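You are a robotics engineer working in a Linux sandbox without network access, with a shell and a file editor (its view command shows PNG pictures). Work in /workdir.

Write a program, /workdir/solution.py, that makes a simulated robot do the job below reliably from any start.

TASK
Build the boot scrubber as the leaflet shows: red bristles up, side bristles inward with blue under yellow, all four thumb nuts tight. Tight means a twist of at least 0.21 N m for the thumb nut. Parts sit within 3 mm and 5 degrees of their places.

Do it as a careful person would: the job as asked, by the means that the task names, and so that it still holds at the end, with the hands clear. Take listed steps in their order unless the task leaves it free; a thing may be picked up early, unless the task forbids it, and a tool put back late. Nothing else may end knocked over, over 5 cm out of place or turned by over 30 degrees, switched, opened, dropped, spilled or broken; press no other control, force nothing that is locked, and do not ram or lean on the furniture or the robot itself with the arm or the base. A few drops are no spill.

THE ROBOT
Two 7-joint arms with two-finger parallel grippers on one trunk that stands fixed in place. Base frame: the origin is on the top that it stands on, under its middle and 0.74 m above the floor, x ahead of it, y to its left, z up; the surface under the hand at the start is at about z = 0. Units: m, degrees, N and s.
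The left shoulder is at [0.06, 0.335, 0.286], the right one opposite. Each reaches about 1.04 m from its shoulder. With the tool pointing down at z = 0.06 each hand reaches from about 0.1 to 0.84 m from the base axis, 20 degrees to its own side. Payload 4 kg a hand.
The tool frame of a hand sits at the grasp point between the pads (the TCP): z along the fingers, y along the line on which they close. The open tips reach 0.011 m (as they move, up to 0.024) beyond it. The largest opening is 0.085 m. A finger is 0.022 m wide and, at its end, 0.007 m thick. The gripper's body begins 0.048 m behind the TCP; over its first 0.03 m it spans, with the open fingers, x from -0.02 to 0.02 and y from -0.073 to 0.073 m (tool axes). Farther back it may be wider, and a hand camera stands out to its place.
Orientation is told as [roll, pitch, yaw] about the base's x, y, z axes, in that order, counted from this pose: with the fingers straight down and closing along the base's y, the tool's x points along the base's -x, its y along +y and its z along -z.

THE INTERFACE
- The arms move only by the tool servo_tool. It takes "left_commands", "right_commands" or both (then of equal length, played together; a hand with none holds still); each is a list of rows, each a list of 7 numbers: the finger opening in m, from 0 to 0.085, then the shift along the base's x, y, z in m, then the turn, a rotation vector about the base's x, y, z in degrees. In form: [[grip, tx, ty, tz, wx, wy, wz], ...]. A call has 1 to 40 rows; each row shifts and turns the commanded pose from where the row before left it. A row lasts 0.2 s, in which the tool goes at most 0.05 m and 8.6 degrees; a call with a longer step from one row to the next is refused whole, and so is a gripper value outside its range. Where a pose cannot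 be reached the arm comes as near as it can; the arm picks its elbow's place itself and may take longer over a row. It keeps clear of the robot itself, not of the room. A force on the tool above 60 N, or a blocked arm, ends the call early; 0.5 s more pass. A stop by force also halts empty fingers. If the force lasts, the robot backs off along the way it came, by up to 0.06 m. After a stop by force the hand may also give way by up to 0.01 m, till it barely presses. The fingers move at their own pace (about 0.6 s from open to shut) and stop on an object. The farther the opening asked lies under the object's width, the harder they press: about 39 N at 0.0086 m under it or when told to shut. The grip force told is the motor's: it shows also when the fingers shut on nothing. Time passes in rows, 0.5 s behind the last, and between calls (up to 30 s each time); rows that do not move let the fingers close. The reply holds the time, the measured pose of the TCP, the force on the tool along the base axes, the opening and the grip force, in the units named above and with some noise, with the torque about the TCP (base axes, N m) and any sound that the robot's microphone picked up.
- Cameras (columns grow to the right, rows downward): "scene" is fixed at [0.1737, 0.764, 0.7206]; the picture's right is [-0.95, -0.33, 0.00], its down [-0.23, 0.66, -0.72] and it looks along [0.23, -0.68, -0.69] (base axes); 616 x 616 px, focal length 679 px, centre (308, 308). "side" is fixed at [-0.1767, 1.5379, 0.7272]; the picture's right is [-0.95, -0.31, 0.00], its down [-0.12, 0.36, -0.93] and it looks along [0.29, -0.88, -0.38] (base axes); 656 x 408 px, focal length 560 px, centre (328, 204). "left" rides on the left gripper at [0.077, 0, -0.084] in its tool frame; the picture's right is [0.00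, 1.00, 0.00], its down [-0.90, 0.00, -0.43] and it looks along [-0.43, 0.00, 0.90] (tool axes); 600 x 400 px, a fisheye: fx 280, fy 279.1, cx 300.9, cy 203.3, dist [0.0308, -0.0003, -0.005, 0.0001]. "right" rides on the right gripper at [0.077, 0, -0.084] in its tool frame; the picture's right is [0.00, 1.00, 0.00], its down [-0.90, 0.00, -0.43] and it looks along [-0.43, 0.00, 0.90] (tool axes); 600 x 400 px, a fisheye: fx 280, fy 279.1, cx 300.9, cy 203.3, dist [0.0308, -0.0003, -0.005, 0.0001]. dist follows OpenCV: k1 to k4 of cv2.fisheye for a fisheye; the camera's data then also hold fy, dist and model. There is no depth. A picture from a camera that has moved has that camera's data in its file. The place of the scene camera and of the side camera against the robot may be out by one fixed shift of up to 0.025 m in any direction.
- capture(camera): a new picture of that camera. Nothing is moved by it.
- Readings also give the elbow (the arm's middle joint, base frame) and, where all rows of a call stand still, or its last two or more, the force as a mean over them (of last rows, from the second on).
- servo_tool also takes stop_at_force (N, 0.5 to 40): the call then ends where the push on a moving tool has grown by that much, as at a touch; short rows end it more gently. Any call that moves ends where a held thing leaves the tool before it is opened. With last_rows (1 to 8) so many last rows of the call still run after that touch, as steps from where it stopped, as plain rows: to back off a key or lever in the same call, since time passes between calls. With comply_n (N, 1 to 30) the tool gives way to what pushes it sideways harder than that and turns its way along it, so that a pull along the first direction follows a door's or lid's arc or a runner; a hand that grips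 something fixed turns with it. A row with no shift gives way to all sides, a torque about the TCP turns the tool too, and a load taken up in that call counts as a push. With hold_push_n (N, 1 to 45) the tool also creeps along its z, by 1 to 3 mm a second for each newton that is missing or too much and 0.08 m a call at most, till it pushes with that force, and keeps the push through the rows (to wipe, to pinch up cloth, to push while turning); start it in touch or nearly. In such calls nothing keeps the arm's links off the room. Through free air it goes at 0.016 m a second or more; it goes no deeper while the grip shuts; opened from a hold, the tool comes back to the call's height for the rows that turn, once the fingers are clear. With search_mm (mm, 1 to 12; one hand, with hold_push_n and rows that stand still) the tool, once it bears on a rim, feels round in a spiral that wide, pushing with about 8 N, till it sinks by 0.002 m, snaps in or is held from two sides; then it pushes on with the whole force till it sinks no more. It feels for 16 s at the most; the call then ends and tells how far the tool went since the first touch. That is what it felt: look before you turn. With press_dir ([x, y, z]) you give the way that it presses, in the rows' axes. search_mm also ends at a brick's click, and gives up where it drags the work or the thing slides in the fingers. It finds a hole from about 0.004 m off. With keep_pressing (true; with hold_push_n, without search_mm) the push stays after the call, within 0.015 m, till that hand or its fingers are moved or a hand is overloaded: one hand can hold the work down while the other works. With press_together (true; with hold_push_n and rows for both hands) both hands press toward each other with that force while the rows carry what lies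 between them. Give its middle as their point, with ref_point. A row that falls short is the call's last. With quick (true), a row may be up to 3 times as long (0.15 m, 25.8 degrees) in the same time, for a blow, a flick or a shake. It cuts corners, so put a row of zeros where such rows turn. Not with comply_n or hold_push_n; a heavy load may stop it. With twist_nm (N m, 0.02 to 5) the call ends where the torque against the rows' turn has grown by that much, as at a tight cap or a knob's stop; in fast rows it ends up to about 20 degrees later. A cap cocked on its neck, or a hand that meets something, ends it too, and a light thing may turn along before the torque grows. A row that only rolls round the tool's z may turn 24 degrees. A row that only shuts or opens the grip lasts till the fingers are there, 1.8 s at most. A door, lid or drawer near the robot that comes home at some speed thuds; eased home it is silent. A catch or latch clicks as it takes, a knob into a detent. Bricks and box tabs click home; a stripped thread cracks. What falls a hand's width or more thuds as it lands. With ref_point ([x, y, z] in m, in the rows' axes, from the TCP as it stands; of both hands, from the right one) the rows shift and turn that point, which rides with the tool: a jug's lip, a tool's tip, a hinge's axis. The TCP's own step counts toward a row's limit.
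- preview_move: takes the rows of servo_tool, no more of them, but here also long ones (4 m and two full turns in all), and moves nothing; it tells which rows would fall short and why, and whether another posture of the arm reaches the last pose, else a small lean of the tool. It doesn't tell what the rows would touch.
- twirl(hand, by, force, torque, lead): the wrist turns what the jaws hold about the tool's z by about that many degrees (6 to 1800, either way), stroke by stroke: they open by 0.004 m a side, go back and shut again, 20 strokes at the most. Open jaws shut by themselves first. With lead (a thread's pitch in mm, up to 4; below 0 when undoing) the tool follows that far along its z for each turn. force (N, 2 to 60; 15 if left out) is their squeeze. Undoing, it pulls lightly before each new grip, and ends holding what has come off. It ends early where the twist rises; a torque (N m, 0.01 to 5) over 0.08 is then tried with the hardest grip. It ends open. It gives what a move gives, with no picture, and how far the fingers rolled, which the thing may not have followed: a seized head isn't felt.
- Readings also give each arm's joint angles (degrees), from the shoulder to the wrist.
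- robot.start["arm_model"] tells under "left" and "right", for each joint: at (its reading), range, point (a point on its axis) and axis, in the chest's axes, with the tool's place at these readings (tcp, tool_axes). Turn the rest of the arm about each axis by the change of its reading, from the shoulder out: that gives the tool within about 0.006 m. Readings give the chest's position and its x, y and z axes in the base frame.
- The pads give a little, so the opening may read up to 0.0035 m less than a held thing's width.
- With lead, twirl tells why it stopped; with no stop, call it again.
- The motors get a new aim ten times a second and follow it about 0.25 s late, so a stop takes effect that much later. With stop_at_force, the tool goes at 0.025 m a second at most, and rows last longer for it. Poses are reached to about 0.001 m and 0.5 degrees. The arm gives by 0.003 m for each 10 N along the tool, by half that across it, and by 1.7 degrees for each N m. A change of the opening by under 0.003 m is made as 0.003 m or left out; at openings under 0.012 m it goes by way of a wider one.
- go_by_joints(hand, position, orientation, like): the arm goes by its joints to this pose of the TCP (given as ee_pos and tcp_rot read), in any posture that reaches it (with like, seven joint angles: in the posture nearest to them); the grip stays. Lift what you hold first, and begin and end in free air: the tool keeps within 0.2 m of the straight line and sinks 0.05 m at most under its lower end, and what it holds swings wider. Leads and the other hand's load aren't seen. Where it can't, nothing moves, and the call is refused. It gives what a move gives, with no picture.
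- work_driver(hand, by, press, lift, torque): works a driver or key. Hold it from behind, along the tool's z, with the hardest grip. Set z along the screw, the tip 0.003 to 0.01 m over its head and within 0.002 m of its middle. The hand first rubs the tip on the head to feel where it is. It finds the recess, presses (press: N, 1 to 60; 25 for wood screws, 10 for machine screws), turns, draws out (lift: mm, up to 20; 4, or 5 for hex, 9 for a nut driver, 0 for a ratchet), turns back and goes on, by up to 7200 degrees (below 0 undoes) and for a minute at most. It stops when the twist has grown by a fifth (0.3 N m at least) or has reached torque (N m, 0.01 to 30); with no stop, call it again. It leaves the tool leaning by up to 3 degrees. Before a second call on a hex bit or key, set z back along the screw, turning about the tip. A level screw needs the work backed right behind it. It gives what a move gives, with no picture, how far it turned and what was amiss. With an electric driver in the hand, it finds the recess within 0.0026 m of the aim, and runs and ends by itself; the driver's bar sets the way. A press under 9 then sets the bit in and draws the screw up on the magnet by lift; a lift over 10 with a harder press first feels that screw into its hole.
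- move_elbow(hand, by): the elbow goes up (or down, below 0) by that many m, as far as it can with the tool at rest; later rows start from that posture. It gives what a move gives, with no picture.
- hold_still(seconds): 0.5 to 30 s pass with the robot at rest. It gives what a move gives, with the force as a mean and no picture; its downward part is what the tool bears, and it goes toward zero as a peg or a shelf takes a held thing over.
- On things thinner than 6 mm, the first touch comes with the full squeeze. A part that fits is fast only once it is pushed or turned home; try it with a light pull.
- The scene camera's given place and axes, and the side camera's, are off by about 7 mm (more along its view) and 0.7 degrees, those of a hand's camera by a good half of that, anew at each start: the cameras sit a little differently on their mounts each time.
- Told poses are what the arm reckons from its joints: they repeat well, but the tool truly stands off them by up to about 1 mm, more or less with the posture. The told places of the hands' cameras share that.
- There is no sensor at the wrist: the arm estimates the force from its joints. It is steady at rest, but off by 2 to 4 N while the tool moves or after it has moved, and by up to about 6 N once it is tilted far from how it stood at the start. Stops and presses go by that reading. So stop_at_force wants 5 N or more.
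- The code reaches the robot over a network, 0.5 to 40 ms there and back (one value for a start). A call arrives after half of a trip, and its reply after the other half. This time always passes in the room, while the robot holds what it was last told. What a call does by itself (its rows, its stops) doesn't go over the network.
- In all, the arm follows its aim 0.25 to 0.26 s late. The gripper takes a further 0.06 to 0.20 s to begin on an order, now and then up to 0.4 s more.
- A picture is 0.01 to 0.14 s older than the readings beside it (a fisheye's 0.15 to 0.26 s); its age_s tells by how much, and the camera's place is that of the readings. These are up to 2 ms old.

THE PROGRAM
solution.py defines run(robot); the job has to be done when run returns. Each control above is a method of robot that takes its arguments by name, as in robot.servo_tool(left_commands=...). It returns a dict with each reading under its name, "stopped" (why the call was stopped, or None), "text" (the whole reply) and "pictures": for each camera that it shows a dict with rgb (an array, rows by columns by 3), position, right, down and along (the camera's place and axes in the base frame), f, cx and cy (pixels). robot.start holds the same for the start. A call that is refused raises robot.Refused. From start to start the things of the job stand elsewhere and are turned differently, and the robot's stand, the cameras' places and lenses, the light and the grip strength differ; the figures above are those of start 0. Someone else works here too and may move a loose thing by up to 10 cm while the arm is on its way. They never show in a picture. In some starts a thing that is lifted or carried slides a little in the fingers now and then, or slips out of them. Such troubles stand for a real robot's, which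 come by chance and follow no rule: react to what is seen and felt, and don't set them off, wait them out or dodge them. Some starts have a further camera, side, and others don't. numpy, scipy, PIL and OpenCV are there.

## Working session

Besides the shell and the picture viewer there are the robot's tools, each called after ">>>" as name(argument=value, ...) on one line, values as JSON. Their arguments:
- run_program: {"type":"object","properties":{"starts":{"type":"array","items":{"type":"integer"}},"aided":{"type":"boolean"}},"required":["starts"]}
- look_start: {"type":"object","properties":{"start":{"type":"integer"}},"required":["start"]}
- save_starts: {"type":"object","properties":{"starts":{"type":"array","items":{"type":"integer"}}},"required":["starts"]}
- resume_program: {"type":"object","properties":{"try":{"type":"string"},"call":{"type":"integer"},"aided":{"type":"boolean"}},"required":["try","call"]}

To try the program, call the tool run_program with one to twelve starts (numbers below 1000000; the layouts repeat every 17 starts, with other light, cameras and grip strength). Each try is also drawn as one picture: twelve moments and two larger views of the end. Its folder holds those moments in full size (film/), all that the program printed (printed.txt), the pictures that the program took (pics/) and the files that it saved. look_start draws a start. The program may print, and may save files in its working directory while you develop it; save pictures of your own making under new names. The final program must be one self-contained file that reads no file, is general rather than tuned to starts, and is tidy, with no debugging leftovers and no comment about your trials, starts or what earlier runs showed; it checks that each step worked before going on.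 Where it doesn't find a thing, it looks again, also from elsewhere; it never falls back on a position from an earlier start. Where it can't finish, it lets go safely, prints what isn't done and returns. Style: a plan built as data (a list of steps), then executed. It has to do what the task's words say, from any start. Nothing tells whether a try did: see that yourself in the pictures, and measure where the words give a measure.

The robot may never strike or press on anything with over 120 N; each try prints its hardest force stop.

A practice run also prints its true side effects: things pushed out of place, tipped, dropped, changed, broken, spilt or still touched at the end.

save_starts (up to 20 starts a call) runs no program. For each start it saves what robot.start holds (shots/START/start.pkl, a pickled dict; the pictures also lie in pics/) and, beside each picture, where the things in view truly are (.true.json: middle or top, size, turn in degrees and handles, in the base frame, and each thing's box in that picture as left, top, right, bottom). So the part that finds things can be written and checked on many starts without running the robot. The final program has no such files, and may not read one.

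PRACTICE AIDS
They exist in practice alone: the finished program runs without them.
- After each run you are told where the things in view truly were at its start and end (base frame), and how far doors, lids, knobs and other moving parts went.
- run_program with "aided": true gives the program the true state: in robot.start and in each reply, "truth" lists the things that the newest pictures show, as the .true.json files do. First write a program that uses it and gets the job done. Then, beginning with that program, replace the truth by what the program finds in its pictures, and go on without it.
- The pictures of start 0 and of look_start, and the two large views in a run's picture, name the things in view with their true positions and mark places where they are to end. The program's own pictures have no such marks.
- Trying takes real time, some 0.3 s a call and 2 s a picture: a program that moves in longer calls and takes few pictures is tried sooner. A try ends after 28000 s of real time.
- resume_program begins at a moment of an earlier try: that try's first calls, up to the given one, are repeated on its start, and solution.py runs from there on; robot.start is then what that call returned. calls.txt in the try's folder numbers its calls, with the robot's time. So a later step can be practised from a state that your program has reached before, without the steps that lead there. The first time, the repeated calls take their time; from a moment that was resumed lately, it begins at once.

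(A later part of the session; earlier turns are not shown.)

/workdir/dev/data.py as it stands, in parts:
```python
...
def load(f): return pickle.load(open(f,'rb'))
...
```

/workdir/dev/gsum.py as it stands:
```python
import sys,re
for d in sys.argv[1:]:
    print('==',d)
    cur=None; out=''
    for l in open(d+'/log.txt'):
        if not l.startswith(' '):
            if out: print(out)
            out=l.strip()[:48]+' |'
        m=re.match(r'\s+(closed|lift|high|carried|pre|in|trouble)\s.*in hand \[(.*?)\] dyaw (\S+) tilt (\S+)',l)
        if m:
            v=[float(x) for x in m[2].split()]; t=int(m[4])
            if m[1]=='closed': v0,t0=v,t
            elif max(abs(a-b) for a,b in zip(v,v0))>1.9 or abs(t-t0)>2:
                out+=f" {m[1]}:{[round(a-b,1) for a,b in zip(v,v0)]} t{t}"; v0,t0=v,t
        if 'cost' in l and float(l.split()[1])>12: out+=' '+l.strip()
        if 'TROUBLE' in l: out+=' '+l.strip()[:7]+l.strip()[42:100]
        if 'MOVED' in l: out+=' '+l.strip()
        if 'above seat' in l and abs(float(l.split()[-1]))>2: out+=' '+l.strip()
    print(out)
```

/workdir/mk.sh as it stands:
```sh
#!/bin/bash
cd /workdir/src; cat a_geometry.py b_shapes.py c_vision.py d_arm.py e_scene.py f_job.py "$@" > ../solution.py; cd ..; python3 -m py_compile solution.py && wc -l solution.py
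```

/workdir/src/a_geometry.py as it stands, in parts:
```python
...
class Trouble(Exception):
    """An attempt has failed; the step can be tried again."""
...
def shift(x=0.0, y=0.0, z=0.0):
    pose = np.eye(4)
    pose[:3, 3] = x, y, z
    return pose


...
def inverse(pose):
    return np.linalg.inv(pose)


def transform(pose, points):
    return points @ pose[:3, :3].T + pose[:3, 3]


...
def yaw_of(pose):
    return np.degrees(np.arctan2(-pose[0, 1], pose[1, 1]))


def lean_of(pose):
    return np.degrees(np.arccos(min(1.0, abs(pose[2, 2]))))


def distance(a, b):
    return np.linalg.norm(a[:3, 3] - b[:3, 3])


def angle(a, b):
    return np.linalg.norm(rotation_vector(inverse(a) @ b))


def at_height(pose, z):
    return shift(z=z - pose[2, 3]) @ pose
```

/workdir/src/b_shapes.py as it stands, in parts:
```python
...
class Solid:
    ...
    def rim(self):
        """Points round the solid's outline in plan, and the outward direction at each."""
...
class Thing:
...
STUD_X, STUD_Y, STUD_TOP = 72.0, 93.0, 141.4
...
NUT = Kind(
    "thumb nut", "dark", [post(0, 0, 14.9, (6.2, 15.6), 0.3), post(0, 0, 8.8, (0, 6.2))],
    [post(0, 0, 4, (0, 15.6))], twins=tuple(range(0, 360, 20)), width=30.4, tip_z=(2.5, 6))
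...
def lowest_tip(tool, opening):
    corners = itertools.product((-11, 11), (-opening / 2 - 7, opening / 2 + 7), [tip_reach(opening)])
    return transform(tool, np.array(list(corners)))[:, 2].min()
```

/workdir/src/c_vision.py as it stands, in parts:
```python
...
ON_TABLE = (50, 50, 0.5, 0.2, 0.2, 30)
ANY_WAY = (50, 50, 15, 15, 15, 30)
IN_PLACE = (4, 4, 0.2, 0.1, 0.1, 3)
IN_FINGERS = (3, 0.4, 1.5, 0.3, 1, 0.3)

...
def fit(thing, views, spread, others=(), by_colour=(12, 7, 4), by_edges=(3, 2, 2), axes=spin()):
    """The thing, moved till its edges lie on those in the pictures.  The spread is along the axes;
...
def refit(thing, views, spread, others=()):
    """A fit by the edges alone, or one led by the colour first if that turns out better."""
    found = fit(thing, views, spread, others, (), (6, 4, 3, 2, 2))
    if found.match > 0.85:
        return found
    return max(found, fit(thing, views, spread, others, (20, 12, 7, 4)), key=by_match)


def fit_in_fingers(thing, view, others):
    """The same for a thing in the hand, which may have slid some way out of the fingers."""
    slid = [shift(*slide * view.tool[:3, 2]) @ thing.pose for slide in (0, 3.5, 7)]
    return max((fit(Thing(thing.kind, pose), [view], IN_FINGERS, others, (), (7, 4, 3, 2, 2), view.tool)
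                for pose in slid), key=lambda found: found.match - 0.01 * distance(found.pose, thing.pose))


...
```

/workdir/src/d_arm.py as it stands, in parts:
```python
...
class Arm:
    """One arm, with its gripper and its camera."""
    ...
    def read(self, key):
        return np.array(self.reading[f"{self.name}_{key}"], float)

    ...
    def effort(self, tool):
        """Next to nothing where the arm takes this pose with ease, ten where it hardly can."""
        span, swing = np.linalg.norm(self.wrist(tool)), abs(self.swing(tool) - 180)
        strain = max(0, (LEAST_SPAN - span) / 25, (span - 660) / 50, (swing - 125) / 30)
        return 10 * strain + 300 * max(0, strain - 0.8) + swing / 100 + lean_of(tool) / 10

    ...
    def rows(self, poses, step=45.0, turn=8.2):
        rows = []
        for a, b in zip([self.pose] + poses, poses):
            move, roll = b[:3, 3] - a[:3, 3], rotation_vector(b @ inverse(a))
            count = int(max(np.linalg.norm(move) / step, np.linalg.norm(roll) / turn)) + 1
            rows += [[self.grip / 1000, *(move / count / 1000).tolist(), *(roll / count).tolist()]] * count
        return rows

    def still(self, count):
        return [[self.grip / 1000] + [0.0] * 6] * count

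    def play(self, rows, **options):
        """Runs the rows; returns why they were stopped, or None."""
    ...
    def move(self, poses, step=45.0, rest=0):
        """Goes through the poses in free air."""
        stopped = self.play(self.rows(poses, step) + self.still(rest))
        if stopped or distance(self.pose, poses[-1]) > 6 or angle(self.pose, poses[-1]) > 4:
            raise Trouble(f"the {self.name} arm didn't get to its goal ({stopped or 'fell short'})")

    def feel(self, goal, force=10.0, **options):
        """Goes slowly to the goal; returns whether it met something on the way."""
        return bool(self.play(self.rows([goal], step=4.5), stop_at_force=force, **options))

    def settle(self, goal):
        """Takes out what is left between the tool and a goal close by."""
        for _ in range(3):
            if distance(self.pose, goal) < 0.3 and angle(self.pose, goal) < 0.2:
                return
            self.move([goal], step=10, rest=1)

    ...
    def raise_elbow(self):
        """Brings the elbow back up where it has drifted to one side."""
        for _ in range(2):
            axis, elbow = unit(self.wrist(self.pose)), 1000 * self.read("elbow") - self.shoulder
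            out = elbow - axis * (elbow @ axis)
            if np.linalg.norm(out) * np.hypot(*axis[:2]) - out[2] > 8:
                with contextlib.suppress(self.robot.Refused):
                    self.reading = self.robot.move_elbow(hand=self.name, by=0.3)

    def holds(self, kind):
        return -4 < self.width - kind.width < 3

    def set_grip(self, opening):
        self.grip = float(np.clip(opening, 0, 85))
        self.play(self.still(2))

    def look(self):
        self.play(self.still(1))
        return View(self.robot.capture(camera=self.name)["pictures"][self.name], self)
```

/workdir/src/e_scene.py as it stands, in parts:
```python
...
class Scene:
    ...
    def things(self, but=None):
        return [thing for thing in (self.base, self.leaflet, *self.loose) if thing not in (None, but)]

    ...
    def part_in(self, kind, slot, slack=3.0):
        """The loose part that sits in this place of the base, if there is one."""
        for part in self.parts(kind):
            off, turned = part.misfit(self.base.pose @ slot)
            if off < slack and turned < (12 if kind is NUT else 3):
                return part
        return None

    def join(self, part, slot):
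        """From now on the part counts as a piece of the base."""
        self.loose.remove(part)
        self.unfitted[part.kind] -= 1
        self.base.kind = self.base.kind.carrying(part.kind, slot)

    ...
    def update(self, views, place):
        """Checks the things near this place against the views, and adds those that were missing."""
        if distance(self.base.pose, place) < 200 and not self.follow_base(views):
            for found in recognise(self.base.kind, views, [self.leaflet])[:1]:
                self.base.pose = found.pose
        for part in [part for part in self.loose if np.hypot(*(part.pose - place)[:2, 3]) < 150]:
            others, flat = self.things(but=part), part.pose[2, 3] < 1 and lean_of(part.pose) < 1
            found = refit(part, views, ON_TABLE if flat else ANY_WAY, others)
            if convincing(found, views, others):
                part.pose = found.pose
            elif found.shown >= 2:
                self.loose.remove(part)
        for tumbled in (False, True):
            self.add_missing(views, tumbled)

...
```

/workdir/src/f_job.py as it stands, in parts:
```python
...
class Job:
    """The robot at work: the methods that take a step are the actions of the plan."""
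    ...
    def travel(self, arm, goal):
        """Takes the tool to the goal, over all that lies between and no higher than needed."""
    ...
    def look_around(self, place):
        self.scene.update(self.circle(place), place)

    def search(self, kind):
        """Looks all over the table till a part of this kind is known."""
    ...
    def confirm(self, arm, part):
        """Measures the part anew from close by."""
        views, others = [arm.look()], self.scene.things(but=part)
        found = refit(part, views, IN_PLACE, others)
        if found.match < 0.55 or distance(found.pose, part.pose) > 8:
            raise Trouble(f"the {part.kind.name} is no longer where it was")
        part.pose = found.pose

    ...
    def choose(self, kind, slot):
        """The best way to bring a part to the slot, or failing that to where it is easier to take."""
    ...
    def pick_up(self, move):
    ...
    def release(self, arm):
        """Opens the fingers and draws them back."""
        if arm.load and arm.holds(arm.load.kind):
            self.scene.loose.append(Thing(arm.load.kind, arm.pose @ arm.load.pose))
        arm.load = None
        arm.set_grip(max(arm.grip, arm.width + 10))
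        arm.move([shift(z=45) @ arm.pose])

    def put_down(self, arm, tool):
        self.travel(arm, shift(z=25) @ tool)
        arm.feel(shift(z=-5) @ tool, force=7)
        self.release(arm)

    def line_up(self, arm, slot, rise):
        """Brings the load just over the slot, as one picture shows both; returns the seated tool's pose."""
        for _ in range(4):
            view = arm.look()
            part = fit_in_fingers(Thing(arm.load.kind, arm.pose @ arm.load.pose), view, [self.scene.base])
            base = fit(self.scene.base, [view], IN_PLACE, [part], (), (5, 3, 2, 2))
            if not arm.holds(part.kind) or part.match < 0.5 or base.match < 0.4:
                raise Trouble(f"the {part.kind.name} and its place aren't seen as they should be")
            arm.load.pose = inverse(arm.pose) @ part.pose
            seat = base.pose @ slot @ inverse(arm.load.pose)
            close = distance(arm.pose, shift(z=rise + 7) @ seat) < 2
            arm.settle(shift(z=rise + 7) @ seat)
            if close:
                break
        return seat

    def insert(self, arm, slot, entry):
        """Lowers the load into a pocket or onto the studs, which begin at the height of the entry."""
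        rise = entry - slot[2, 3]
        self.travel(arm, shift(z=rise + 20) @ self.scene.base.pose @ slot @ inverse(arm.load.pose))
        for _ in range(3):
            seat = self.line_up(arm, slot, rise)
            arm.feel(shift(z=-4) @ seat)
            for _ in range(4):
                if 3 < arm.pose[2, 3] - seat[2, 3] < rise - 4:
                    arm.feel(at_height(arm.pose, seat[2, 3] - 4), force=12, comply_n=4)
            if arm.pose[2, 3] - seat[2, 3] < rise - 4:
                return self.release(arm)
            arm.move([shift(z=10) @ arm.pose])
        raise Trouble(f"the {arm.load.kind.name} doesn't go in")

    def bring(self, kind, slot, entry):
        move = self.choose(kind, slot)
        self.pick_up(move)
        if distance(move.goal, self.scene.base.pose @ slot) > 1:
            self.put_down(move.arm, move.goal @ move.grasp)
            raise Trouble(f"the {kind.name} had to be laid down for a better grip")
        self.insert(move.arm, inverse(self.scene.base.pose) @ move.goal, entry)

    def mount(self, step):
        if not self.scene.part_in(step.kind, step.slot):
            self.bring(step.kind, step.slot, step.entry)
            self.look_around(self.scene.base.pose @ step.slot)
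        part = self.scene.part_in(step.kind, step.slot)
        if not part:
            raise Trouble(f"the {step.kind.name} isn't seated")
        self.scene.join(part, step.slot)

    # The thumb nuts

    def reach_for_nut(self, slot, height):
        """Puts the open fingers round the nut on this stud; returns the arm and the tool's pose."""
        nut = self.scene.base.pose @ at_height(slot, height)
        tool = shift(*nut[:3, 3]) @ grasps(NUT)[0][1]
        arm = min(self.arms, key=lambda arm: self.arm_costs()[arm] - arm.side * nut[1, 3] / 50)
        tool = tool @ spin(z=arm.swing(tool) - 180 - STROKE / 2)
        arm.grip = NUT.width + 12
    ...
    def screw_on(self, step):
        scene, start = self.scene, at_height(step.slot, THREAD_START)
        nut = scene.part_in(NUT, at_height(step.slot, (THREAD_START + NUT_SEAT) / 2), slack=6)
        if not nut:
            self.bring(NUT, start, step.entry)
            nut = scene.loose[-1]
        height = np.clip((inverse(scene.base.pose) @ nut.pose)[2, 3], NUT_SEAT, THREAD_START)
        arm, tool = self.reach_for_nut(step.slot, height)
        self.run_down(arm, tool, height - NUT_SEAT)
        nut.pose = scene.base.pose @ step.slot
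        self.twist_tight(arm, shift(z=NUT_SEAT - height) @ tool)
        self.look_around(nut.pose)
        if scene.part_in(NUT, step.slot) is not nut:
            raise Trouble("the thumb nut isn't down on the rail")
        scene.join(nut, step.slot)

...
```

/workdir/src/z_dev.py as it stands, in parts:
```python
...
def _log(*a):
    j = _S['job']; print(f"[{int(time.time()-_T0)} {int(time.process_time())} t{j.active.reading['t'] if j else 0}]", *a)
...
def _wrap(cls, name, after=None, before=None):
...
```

```bash
cd /workdir && python3 dev/gsum.py runs/009_start* runs/010_start* | grep -v '|$' | sed 's/cost.*clr [0-9.-]* *//' | cut -c1-230; grep -h 'above seat' runs/0{09,10}_start*/log.txt | awk '{print $3}' | sort -n | tr '\n' ' '
```

```text
== runs/009_start1
red brush 0 [0.433, 0.201, 0.02] -99.0 0 [0.0, 0 | in:[0.8, 0.6, -1.1] t4
blue brush 0 [0.288, 0.182, 0.016] -90.0 0 [0.0, | above seat 90.0 MOVED blue brush [0.333, 0.088, 0.154] -88.0 -> [0.332, 0.089, 0.064] -88.0 0
thumb nut 0 [0.552, 0.327, 0.008] -99.0 0 [0.0,  | in:[-0.2, -1.2, -0.1] t4 above seat 7.3 MOVED thumb nut [0.404, 0.103, 0.147] -116.0 -> [0.404, 0.103, 0.139] -116.0 0
== runs/009_start2
blue brush 0 [0.223, -0.12, 0.016] 89.0 0 [0.0,  | above seat 74.6 MOVED blue brush [0.31, -0.03, 0.139] 88.0 -> [0.309, -0.031, 0.064] 87.0 0
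blue brush 0 [0.209, 0.229, 0.016] -93.0 0 [0.0, | lift:[4.7, 0.1, 29.8] t0 high:[12.5, 0.4, 91.7] t0 carried:[-111.7, -90.1, 9.5] t0 pre:[-3.0, 0.4, -12.5] t0 pre:[-92.8, -90.1, 163.2] t0 in:[-15.2, -0.3, -104.7] t0 above seat -4
yellow brush 0 [0.186, -0.201, 0.016] 92.0 0 [0. | TROUBLEal (stopped in row 4 (right hand): the held thing left the trouble:[117.9, 11.8, 130.9] t177 trouble:[0.1, -1.2, 2.1] t180
yellow brush 0 [0.242, 0.32, 0.016] -87.0 0 [0.0 | above seat -3.5 MOVED yellow brush [0.318, 0.133, 0.092] -93.0 -> [0.319, 0.133, 0.064] -93.0 0
rail 0 [0.174, 0.418, 0.006] -101.0 0 [0.0, 0.01 | above seat -4.3 MOVED rail [0.319, 0.144, 0.115] -93.0 -> [0.319, 0.144, 0.086] -93.0 0
thumb nut 0 [0.317, 0.413, 0.008] -113.0 0 [0.0, | above seat 7.2 MOVED thumb nut [0.247, 0.147, 0.148] -163.0 -> [0.247, 0.148, 0.139] -160.0 0
== runs/010_start10
mud bar 0 [0.493, -0.165, 0.022] -86.0 0 [0.0, 0 | above seat 6.7 MOVED mud bar [0.219, 0.053, 0.04] -96.0 -> [0.22, 0.052, 0.033] -96.0 0
thumb nut 0 [0.4, -0.272, 0.008] -96.0 0 [0.0, 0 | TROUBLEal (fell short) MOVED thumb nut [0.252, -0.052, 0.181] -48.0 -> [0.343, -0.219, 0.008] -83.0 0
thumb nut 1 [0.343, -0.219, 0.008] -83.0 0 [0.0, | TROUBLEal (fell short) MOVED thumb nut [0.251, -0.052, 0.182] -49.0 -> [0.305, -0.154, 0.008] 46.0 180
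thumb nut 2 [0.305, -0.154, 0.008] 46.0 180 [0.0 | TROUBLEal (fell short) MOVED thumb nut [0.251, -0.053, 0.18] 70.0 -> [0.338, -0.039, -0.732] 168.0 180
== runs/010_start11
blue brush 0 [0.255, -0.138, 0.016] 85.0 0 [0.0, | MOVED blue brush [0.255, -0.138, 0.016] 85.0 -> [0.302, -0.127, 0.016] 85.0 9 TROUBLE MOVED blue brush [0.302, -0.127, 0.016] 85.0 -> [0.302, -0.13, 0.016] 85.0 0
blue brush 0 [0.254, 0.237, 0.016] -89.0 0 [0.0, | 
== runs/010_start12
red brush 0 [0.438, 0.254, 0.02] -91.0 0 [0.0, 0 | 
mud bar 0 [0.495, -0.158, 0.022] -101.0 0 [0.0,  | above seat 6.8 MOVED mud bar [0.193, 0.049, 0.04] -94.0 -> [0.192, 0.047, 0.033] -94.0 0
blue brush 0 [0.271, 0.22, 0.016] -92.0 0 [0.0,  | above seat 74.3 MOVED blue brush [0.305, 0.122, 0.138] -94.0 -> [0.304, 0.123, 0.064] -94.0 0
thumb nut 0 [0.422, -0.271, 0.008] -90.0 0 [0.0, | above seat 7.0 MOVED thumb nut [0.222, -0.047, 0.147] -46.0 -> [0.222, -0.048, 0.139] -43.0 0
thumb nut 0 [0.437, 0.368, 0.008] -83.0 0 [0.0,  | above seat 7.5 MOVED thumb nut [0.234, 0.138, 0.147] -122.0 -> [0.234, 0.138, 0.139] -119.0 0
== runs/010_start13
red brush 0 [0.442, 0.266, 0.02] -77.0 0 [0.0, 0 | carried:[-0.7, 0.7, 3.6] t0
blue brush 0 [0.226, -0.137, 0.016] 89.0 0 [0.0, | 
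blue brush 0 [0.183, 0.226, 0.016] -96.0 0 [0.0, | 
yellow brush 0 [0.219, 0.311, 0.016] -88.0 0 [0. | TROUBLEl (stopped in row 6 (left hand): the held thing left the t trouble:[50.6, -65.6, 161.0] t0
yellow brush 1 [0.245, 0.217, 0.016] -86.0 0 [0. | 
thumb nut 0 [0.339, -0.319, 0.008] -103.0 0 [0.0 | above seat 7.6 MOVED thumb nut [0.211, -0.053, 0.148] -36.0 -> [0.211, -0.054, 0.139] -34.0 0
== runs/010_start14
red brush 0 [0.432, 0.256, 0.02] -82.0 0 [0.0, 0 | above seat 7.3 MOVED red brush [0.421, 0.06, 0.037] 91.0 -> [0.42, 0.061, 0.031] 91.0 0
red brush 0 [0.367, 0.25, 0.02] -89.0 0 [0.0, 0. | 
mud bar 0 [0.44, -0.147, 0.022] -85.0 0 [0.0, 0. | above seat 5.6 MOVED mud bar [0.219, 0.056, 0.039] -89.0 -> [0.219, 0.056, 0.033] -89.0 0
blue brush 0 [0.24, 0.233, 0.016] -91.0 0 [0.0,  | 
rail 0 [0.216, 0.391, 0.006] -86.0 0 [0.0, 0.012 | MOVED rail [0.216, 0.391, 0.006] -86.0 -> [0.259, 0.314, 0.006] -92.0 0 TROUBLE
== runs/010_start15
red brush 0 [0.432, -0.188, 0.02] -86.0 0 [0.0,  | carried:[0.4, 0.6, 3.8] t0
blue brush 0 [0.282, -0.143, 0.016] 92.0 0 [0.0, | lift:[-0.7, 0.9, 28.5] t2 TROUBLEal (stopped in row 1 (right hand): the held thing left the trouble:[-1.1, 1.8, 19.1] t0
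blue brush 0 [0.239, 0.224, 0.016] -98.0 0 [0.0, | carried:[0.0, 0.1, 2.5] t2
yellow brush 0 [0.224, 0.323, 0.016] -92.0 0 [0. | high:[2.2, -0.1, 6.1] t1
== runs/010_start4
red brush 0 [0.389, 0.254, 0.02] -92.0 0 [0.0, 0 | 
red brush 0 [0.447, 0.25, 0.02] -90.0 0 [0.0, 0. | MOVED red brush [0.447, 0.25, 0.02] -90.0 -> [0.445, 0.313, 0.02] -90.0 0 TROUBLE
red brush 1 [0.445, 0.313, 0.02] -90.0 0 [0.0, 0 | above seat 6.4 MOVED red brush [0.258, 0.047, 0.037] -85.0 -> [0.257, 0.047, 0.031] -85.0 0
blue brush 0 [0.172, 0.232, 0.016] -94.0 0 [0.0, | 
rail 0 [0.197, 0.395, 0.006] -84.0 0 [0.0, 0.012 | 
thumb nut 0 [0.564, -0.225, 0.008] -67.0 0 [0.0, | 
thumb nut 0 [0.38, 0.371, 0.008] -57.0 0 [0.0, 0 | above seat 7.4 MOVED thumb nut [0.224, 0.137, 0.147] -115.0 -> [0.225, 0.138, 0.139] -117.0 0
== runs/010_start5
red brush 0 [0.504, 0.232, 0.02] -86.0 0 [0.0, 0 | TROUBLEl (stopped in row 1 (left hand): the held thing left the t trouble:[1.0, 2.6, 29.6] t0
red brush 1 [0.502, 0.231, 0.02] -85.0 0 [0.0, 0 | MOVED red brush [0.502, 0.231, 0.02] -85.0 -> [0.417, 0.221, 0.02] -85.0 0 TROUBLE
red brush 2 [0.417, 0.221, 0.02] -85.0 0 [0.0, 0 | 
yellow brush 0 [0.227, 0.3, 0.016] -97.0 0 [0.0, | carried:[2.6, 0.2, 6.9] t0 pre:[1.8, -0.8, 3.2] t1
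thumb nut 0 [0.394, -0.322, 0.008] -69.0 0 [0.0, | TROUBLEal (fell short) MOVED thumb nut [0.245, -0.051, 0.183] -26.0 -> [0.258, -0.883, -0.724] -97.0 90 MOVED thumb nut [0.258, -0.883, -0.724] -97.0 -> [0.257, -0.89, -0.724] -97
thumb nut 1 [0.483, -0.277, 0.008] -61.0 0 [0.0, | MOVED thumb nut [0.257, -0.89, -0.724] -97.0 -> [0.212, -1.243, -0.725] -94.0 90 TROUBLEal (fell short) MOVED thumb nut [0.246, -0.051, 0.181] -6.0 -> [0.27, -0.084, 0.009] -23.0 
thumb nut 2 [0.27, -0.084, 0.009] -23.0 9 [-0.00 | TROUBLEal (fell short)
thumb nut 0 [0.27, -0.084, 0.009] -23.0 9 [-0.00 | TROUBLEal (fell short)
thumb nut 1 [0.27, -0.084, 0.009] -23.0 9 [-0.00 | TROUBLEal (fell short)
thumb nut 2 [0.27, -0.084, 0.009] -23.0 9 [-0.00 | TROUBLEal (fell short)
thumb nut 0 [0.27, -0.084, 0.009] -23.0 9 [-0.00 | TROUBLEal (fell short)
thumb nut 1 [0.27, -0.084, 0.009] -23.0 9 [-0.00 | TROUBLEal (fell short)
thumb nut 2 [0.27, -0.084, 0.009] -23.0 9 [-0.00 | TROUBLEal (fell short)
== runs/010_start6
red brush 0 [0.375, -0.16, 0.02] -90.0 0 [0.0, 0 | above seat 6.5 MOVED red brush [0.386, 0.032, 0.038] -97.0 -> [0.386, 0.033, 0.031] -97.0 0
red brush 0 [0.381, 0.275, 0.02] -88.0 0 [0.0, 0 | 
blue brush 0 [0.242, -0.146, 0.016] 92.0 0 [0.0, | lift:[4.0, 3.7, 30.1] t0 TROUBLEal (stopped in row 1 (right hand): the held thing left the trouble:[0.8, 0.2, 8.9] t0
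blue brush 0 [0.215, 0.227, 0.016] -89.0 0 [0.0, | 
thumb nut 0 [0.505, 0.325, 0.008] -80.0 0 [0.0,  | above seat 7.6 MOVED thumb nut [0.377, 0.127, 0.148] -106.0 -> [0.377, 0.128, 0.139] -106.0 0
== runs/010_start7
red brush 0 [0.387, 0.251, 0.02] -86.0 0 [0.0, 0 | 
red brush 0 [0.454, 0.264, 0.02] -87.0 0 [0.0, 0 | in:[-0.3, -0.5, -1.0] t4
blue brush 0 [0.23, -0.134, 0.016] 90.0 0 [0.0,  | MOVED blue brush [0.23, -0.134, 0.016] 90.0 -> [0.294, -0.165, 0.016] 88.0 0 TROUBLE
blue brush 0 [0.234, 0.231, 0.016] -86.0 0 [0.0, | above seat 39.8 MOVED blue brush [0.26, 0.127, 0.105] -83.0 -> [0.26, 0.128, 0.064] -83.0 0
rail 0 [0.336, -0.338, 0.006] -90.0 0 [0.0, 0.01 | TROUBLEal (fell short) MOVED rail [0.281, -0.048, 0.167] -83.0 -> [0.281, -0.046, 0.118] -84.0 0
rail 1 [0.281, -0.046, 0.118] -84.0 0 [0.112, 0. | TROUBLEal (fell short)
rail 2 [0.281, -0.046, 0.118] -84.0 0 [0.112, 0. | lift:[0.2, 0.3, 30.1] t0 high:[0.3, -0.1, -14.6] t0 carried:[-0.8, 0.5, -11.2] t0 TROUBLEal (fell short)
rail 0 [0.281, -0.046, 0.118] -84.0 0 [0.112, 0. | lift:[0.7, 0.6, 30.3] t0 high:[0.1, -0.1, -14.4] t0 TROUBLEal (fell short) trouble:[-1.0, 5.7, 0.2] t0
rail 1 [0.281, -0.046, 0.118] -84.0 0 [0.112, 0. | TROUBLEal (fell short)
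rail 2 [0.281, -0.046, 0.118] -84.0 0 [0.112, 0. | TROUBLEal (fell short)
thumb nut 0 [0.365, -0.254, 0.008] -77.0 0 [0.0, | TROUBLEal (fell short) MOVED thumb nut [0.214, -0.059, 0.182] -34.0 -> [0.197, -0.228, 0.008] 16.0 180
thumb nut 1 [0.197, -0.228, 0.008] 16.0 180 [0.0 | in:[0.0, 0.7, -0.6] t174 above seat -3.9
thumb nut 0 [0.505, -0.239, 0.008] -85.0 0 [0.0, | above seat 17.8 MOVED thumb nut [0.353, -0.038, 0.158] -54.0 -> [0.352, -0.037, 0.139] -60.0 0
== runs/010_start8
red brush 0 [0.388, 0.239, 0.02] -87.0 0 [0.0, 0 | 
red brush 0 [0.447, 0.25, 0.02] -90.0 0 [0.0, 0. | TROUBLEl (fell short) MOVED red brush [0.218, 0.056, 0.185] -85.0 -> [0.049, 0.051, 0.02] -63.0 0
red brush 1 [0.049, 0.051, 0.02] -63.0 0 [0.0, 0 | TROUBLEl (fell short)
red brush 2 [0.049, 0.051, 0.02] -63.0 0 [0.0, 0 | TROUBLEl (fell short)
blue brush 0 [0.201, -0.141, 0.016] 91.0 0 [0.0, | above seat 89.8 MOVED blue brush [0.243, -0.043, 0.154] 95.0 -> [0.243, -0.044, 0.064] 94.0 0
blue brush 0 [0.246, 0.218, 0.016] -84.0 0 [0.0, | 
rail 0 [0.222, -0.317, 0.006] -93.0 0 [0.0, 0.01 | in:[1.2, -0.6, 0.6] t4 above seat 6.6
thumb nut 0 [0.364, -0.286, 0.008] -111.0 0 [0.0 | TROUBLEal (fell short) MOVED thumb nut [0.177, -0.065, 0.182] -56.0 -> [0.252, -0.568, -0.722] 179.0 32 MOVED thumb nut [0.252, -0.568, -0.722] 179.0 -> [0.258, -0.576, -0.711] -1
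thumb nut 1 [0.459, -0.288, 0.008] -62.0 0 [0.0, | MOVED thumb nut [0.258, -0.576, -0.711] -152.0 -> [0.227, -0.621, -0.732] 47.0 0 TROUBLEal (fell short) MOVED thumb nut [0.181, -0.067, 0.181] 2.0 -> [0.149, -0.213, 0.008] 77.0 1
thumb nut 2 [0.149, -0.213, 0.008] 77.0 180 [0.0 | TROUBLEl (fell short)
thumb nut 0 [0.149, -0.213, 0.008] 77.0 180 [0.0 | TROUBLEl (fell short)
thumb nut 1 [0.149, -0.213, 0.008] 77.0 180 [0.0 | TROUBLEl (fell short)
thumb nut 2 [0.149, -0.213, 0.008] 77.0 180 [0.0 | TROUBLEl (fell short)
thumb nut 0 [0.381, 0.358, 0.008] -72.0 0 [0.0,  | high:[-0.1, -0.3, 3.8] t0 above seat 7.2 MOVED thumb nut [0.156, 0.124, 0.147] -151.0 -> [0.157, 0.125, 0.139] -151.0 0
== runs/010_start9
red brush 0 [0.38, 0.245, 0.02] -94.0 0 [0.0, 0. | 
red brush 0 [0.441, 0.247, 0.02] -88.0 0 [0.0, 0 | lift:[-0.9, -1.3, 29.5] t2 TROUBLEl (stopped in row 1 (left hand): the held thing left the t trouble:[1.5, -1.2, 9.1] t0
blue brush 0 [0.205, 0.227, 0.016] -90.0 0 [0.0, | 
yellow brush 0 [0.21, -0.253, 0.016] 93.0 0 [0.0 | MOVED yellow brush [0.21, -0.253, 0.016] 93.0 -> [0.276, -0.196, 0.016] 93.0 0 TROUBLE
yellow brush 1 [0.276, -0.196, 0.016] 93.0 0 [0. | TROUBLEal (stopped in row 6 (right hand): the held thing left the trouble:[6.4, 99.6, 168.3] t0
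yellow brush 2 [0.285, -0.138, 0.016] 82.0 0 [0. | above seat 41.7 MOVED yellow brush [0.297, -0.036, 0.138] 93.0 -> [0.296, -0.037, 0.096] 93.0 0
rail 0 [0.318, 0.429, 0.006] -82.0 0 [0.0, 0.012 | carried:[0.9, -0.7, 2.8] t1 above seat -2.8
thumb nut 0 [0.372, -0.278, 0.008] -102.0 0 [0.0 | TROUBLEal (fell short) MOVED thumb nut [0.228, -0.056, 0.182] -58.0 -> [0.285, -0.103, 0.008] -3.0 0
thumb nut 1 [0.285, -0.103, 0.008] -3.0 0 [0.0,  | TROUBLEal (fell short)
thumb nut 2 [0.285, -0.103, 0.008] -3.0 0 [0.0,  | TROUBLEal (fell short)
thumb nut 0 [0.285, -0.103, 0.008] -3.0 0 [0.0,  | TROUBLEal (fell short)
thumb nut 1 [0.285, -0.103, 0.008] -3.0 0 [0.0,  | TROUBLEal (fell short)
thumb nut 2 [0.285, -0.103, 0.008] -3.0 0 [0.0,  | TROUBLEal (fell short)
thumb nut 0 [0.285, -0.103, 0.008] -3.0 0 [0.0,  | TROUBLEal (fell short)
thumb nut 1 [0.285, -0.103, 0.008] -3.0 0 [0.0,  | TROUBLEal (fell short)
thumb nut 2 [0.285, -0.103, 0.008] -3.0 0 [0.0,  | TROUBLEal (fell short)
-4.8 -4.3 -3.9 -3.5 -2.8 -1.9 -1.7 -1.6 -1.6 -1.4 -1.4 -1.4 -1.3 -1.3 -1.3 -1.2 -1.2 -1.1 -1.1 -1.1 -1.1 -1.1 -1.1 -1.0 -1.0 -1.0 -1.0 -1.0 -1.0 -0.9 -0.9 -0.9 -0.9 -0.9 -0.8 -0.8 -0.8 -0.8 -0.8 -0.7 -0.7 -0.7 -0.7 -0.7 -0.7 -0.6 -0.6 -0.6 -0.6 -0.6 -0.6 -0.6 -0.6 -0.6 -0.5 -0.5 -0.5 -0.5 -0.5 -0.5 -0.5 -0.4 -0.4 -0.4 -0.4 -0.4 -0.4 -0.4 -0.4 -0.4 -0.4 -0.4 -0.4 -0.4 -0.3 -0.3 -0.3 -0.3 -0.3 -0.3 -0.3 -0.3 -0.3 -0.3 -0.3 -0.3 -0.3 -0.3 -0.3 -0.3 -0.2 -0.2 -0.2 -0.2 -0.2 -0.2 -0.2 -0.2 -0.2 -0.2 -0.2 -0.1 -0.1 -0.1 -0.1 -0.1 -0.1 -0.1 -0.1 -0.1 -0.1 -0.1 -0.1 -0.1 -0.1 0.0 0.0 0.0 0.0 0.0 0.0 0.1 0.1 0.1 0.1 0.1 0.1 0.1 0.1 0.2 0.2 0.2 0.2 0.2 0.2 0.3 0.3 0.3 0.3 0.3 0.3 0.4 0.4 0.4 0.4 0.4 0.4 0.4 0.5 0.5 0.5 0.5 0.5 0.5 0.6 0.7 0.7 0.7 0.7 1.0 1.1 1.8 5.6 6.4 6.5 6.6 6.7 6.8 7.0 7.2 7.2 7.3 7.3 7.4 7.5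 7.6 7.6 17.8 39.8 41.7 74.3 74.6 89.8 90.0 
```

```bash
cd /workdir && ls runs/012_start17 | head -5; grep -n '' runs/012_start17/calls.txt | sed -n '1,3p' | cut -c1-300; awk '{print}' runs/012_start17/calls.txt | grep -nE 't[= ]*1[78][0-9]\.|t[= ]*19[0-9]\.' | cut -c1-260 | head -30
```

```text
calls.txt
film
film.png
log.txt
pics
1:1 0.1 s preview_move
2:2 5.9 s servo_tool
3:3 5.9 s preview_move
```

```bash
cd /workdir && python3 - <<'EOF'
import re
def sub(f,a,b):
    s=open(f).read(); assert s.count(a)==1,(f,a,s.count(a)); open(f,'w').write(s.replace(a,b))
# vision
sub('src/c_vision.py','IN_FINGERS = (3, 0.4, 1.5, 0.3, 1, 0.3)','IN_FINGERS = (0.7, 0.4, 1.5, 0.3, 1, 0.3)')
sub('src/c_vision.py','''    slid = [shift(*slide * view.tool[:3, 2]) @ thing.pose for slide in (0, 3.5, 7)]
    return max((fit(Thing(thing.kind, pose), [view], IN_FINGERS, others, (), (7, 4, 3, 2, 2), view.tool)
                for pose in slid), key=lambda found: found.match - 0.01 * distance(found.pose, thing.pose))''',
'''    slid = [Thing(thing.kind, shift(z=-slide) @ thing.pose) for slide in (0, 3.5, 7, 10.5)]
    return max((fit(guess, [view], IN_FINGERS, others, (), (7, 4, 3, 2, 2), view.tool) for guess in slid),
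               key=lambda found: found.match - 0.015 * distance(found.pose, thing.pose))''')
# arm
sub('src/d_arm.py','''        return 10 * strain + 300 * max(0, strain - 0.8) + swing / 100 + lean_of(tool) / 10''',
'''        return 10 * strain + 300 * max(0, strain - 0.8) + max(0, span - 500) / 40 + swing / 100 + lean_of(tool) / 10''')
sub('src/d_arm.py','''        stopped = self.play(self.rows(poses, step) + self.still(rest))
        if stopped or distance(self.pose, poses[-1]) > 6 or angle(self.pose, poses[-1]) > 4:
            raise Trouble(f"the {self.name} arm didn't get to its goal ({stopped or 'fell short'})")
''','''        for _ in range(2):
            stopped = self.play(self.rows(poses, step) + self.still(rest))
            if not stopped and distance(self.pose, poses[-1]) < 6 and angle(self.pose, poses[-1]) < 4:
                return
            if stopped or distance(self.pose, poses[-1]) > 30:
                break
            self.raise_elbow()
            poses = poses[-1:]
        raise Trouble(f"the {self.name} arm didn't get to its goal ({stopped or 'fell short'})")
''')
sub('src/d_arm.py','''    def settle(self, goal):''','''    def search(self):
        """Feels round for the way in, where the load has caught on a rim."""
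        self.play(self.still(2), hold_push_n=10, search_mm=3, press_dir=[0, 0, -1])

    def settle(self, goal):''')
# scene
sub('src/e_scene.py','''            others, flat = self.things(but=part), part.pose[2, 3] < 1 and lean_of(part.pose) < 1
            found = refit(part, views, ON_TABLE if flat else ANY_WAY, others)
''','''            others = self.things(but=part)
            found = refit(part, views, ON_TABLE, others)
''')
s=open('src/f_job.py').read()
a=s.index('    def line_up('); b=s.index('    # The thumb nuts')
s=s[:a]+'''    def line_up(self, arm, slot, rise):
        """Brings the load just over the slot, as one picture shows both; returns the seated tool's pose."""
        for _ in range(4):
            view = arm.look()
            part = fit_in_fingers(Thing(arm.load.kind, arm.pose @ arm.load.pose), view, [self.scene.base])
            base = fit(self.scene.base, [view], IN_PLACE, [part], (), (5, 3, 2, 2))
            if not arm.holds(part.kind) or part.match < 0.5 or base.match < 0.4:
                raise Trouble(f"the {part.kind.name} and its place aren't seen as they should be")
            seat = base.pose @ slot @ inverse(part.pose) @ arm.pose
            close = distance(arm.pose, shift(z=rise + 8) @ seat) < 2
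            arm.settle(shift(z=rise + 8) @ seat)
            if close:
                break
        return seat

    def insert(self, arm, slot, entry):
        """Lowers the load into a pocket or onto the studs, which begin at the height of the entry."""
        rise, tool = entry - slot[2, 3], self.scene.base.pose @ slot @ inverse(arm.load.pose)
        self.travel(arm, shift(z=rise + 20) @ tool)
        for _ in range(3):
            seat = self.line_up(arm, slot, rise)[2, 3]
            for _ in range(4):
                arm.feel(at_height(arm.pose, tool[2, 3] - 4))
                caught = arm.pose[2, 3]
                if caught > tool[2, 3] + 2.5:
                    arm.search()
                if arm.pose[2, 3] < seat + 2.5 or arm.pose[2, 3] > caught - 2:
                    break
            if arm.pose[2, 3] - seat < rise - 2:
                return self.release(arm)
            arm.move([shift(z=10) @ arm.pose])
        raise Trouble(f"the {arm.load.kind.name} doesn't go in")

    def bring(self, kind, slot, entry):
        move = self.choose(kind, slot)
        self.pick_up(move)
        if distance(move.goal, self.scene.base.pose @ slot) > 1:
            self.put_down(move.arm, move.goal @ move.grasp)
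            raise Trouble(f"the {kind.name} had to be laid down for a better grip")
        self.insert(move.arm, inverse(self.scene.base.pose) @ move.goal, entry)

    def press_on(self, arm, tool, top):
        """Presses down with the shut fingers' tips; returns how far above that height they came to rest."""
        opening, tool = arm.grip, shift(z=top - lowest_tip(tool, -14)) @ tool
        arm.move([shift(z=18) @ tool])
        arm.set_grip(0)
        arm.feel(shift(z=-5) @ tool)
        above = arm.pose[2, 3] - tool[2, 3]
        arm.grip = opening
        arm.move([shift(z=25) @ arm.pose])
        return above

    def mount(self, step):
        scene = self.scene
        self.bring(step.kind, step.slot, step.entry)
        arm, part, place = self.active, scene.loose[-1], scene.base.pose @ step.slot
        tool = shift(*place[:3, 1] * -step.kind.grip_y) @ arm.pose
        above = self.press_on(arm, tool, transform(place, step.kind.surface)[:, 2].max())
        part.pose = shift(z=above * (above > 2)) @ place
        self.confirm(arm, part)
        if abs(above) > 2 or scene.part_in(step.kind, step.slot) is not part:
            raise Trouble(f"the {step.kind.name} isn't seated")
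        scene.join(part, step.slot)

'''+s[b:]
s=s.replace('''        self.look_around(nut.pose)
        if scene.part_in(NUT, step.slot) is not nut:
''','''        if self.press_on(arm, arm.pose, STUD_TOP) > 2:
''')
s=s.replace("lowest_tip(tool, -14)","lowest_tip(tool, 0)")
open('src/f_job.py','w').write(s)
EOF
cat >> src/z_dev.py <<'EOF'

_wrap(Arm, 'search', before=lambda s: _S.__setitem__('p', s.pose), after=lambda r, s: _log('    search', (s.pose - _S['p'])[:3, 3], 'F', s.read('ft_force'), {k: v for k, v in s.reading.items() if not k.startswith(('left', 'right', 'chest')) and k not in ('pictures', 'truth', 'text', 't')}))
_wrap(Job, 'press_on', after=lambda r, *a: _log(f'    press {r:.1f}'))
_move = Arm.move
def _newmove(s, poses, step=45.0, rest=0):
    p0, j0 = s.pose, s.read('joint angles')
    try: return _move(s, poses, step, rest)
    except Trouble:
        _log('    MOVE from', p0[:3, 3], f'y{yaw_of(p0):.0f}', j0, 'to', poses[-1][:3, 3], f'y{yaw_of(poses[-1]):.0f} l{lean_of(poses[-1]):.0f}', 'got', s.pose[:3, 3], f'y{yaw_of(s.pose):.0f}', s.read('joint angles'), s.read('elbow') * 1000, s.reading['text'][:300].replace('\n', ' | ')); raise
Arm.move = _newmove
EOF
cat > src/y_offset.py <<'EOF'

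_rng = np.random.default_rng()
_line_up = Job.line_up
def _bad_line_up(s, arm, slot, rise):
    seat = _line_up(s, arm, slot, rise)
    a, r = _rng.uniform(0, 6.283), _rng.choice([0, 1.2, 2.0, 3.0])
    if r:
        _log(f'    OFFSET {r} dir {np.degrees(a):.0f}'); arm.settle(shift(r * np.cos(a), r * np.sin(a)) @ arm.pose)
    return seat
Job.line_up = _bad_line_up
EOF
./mk.sh z_dev.py y_offset.py
```

```text
1397 solution.py
```

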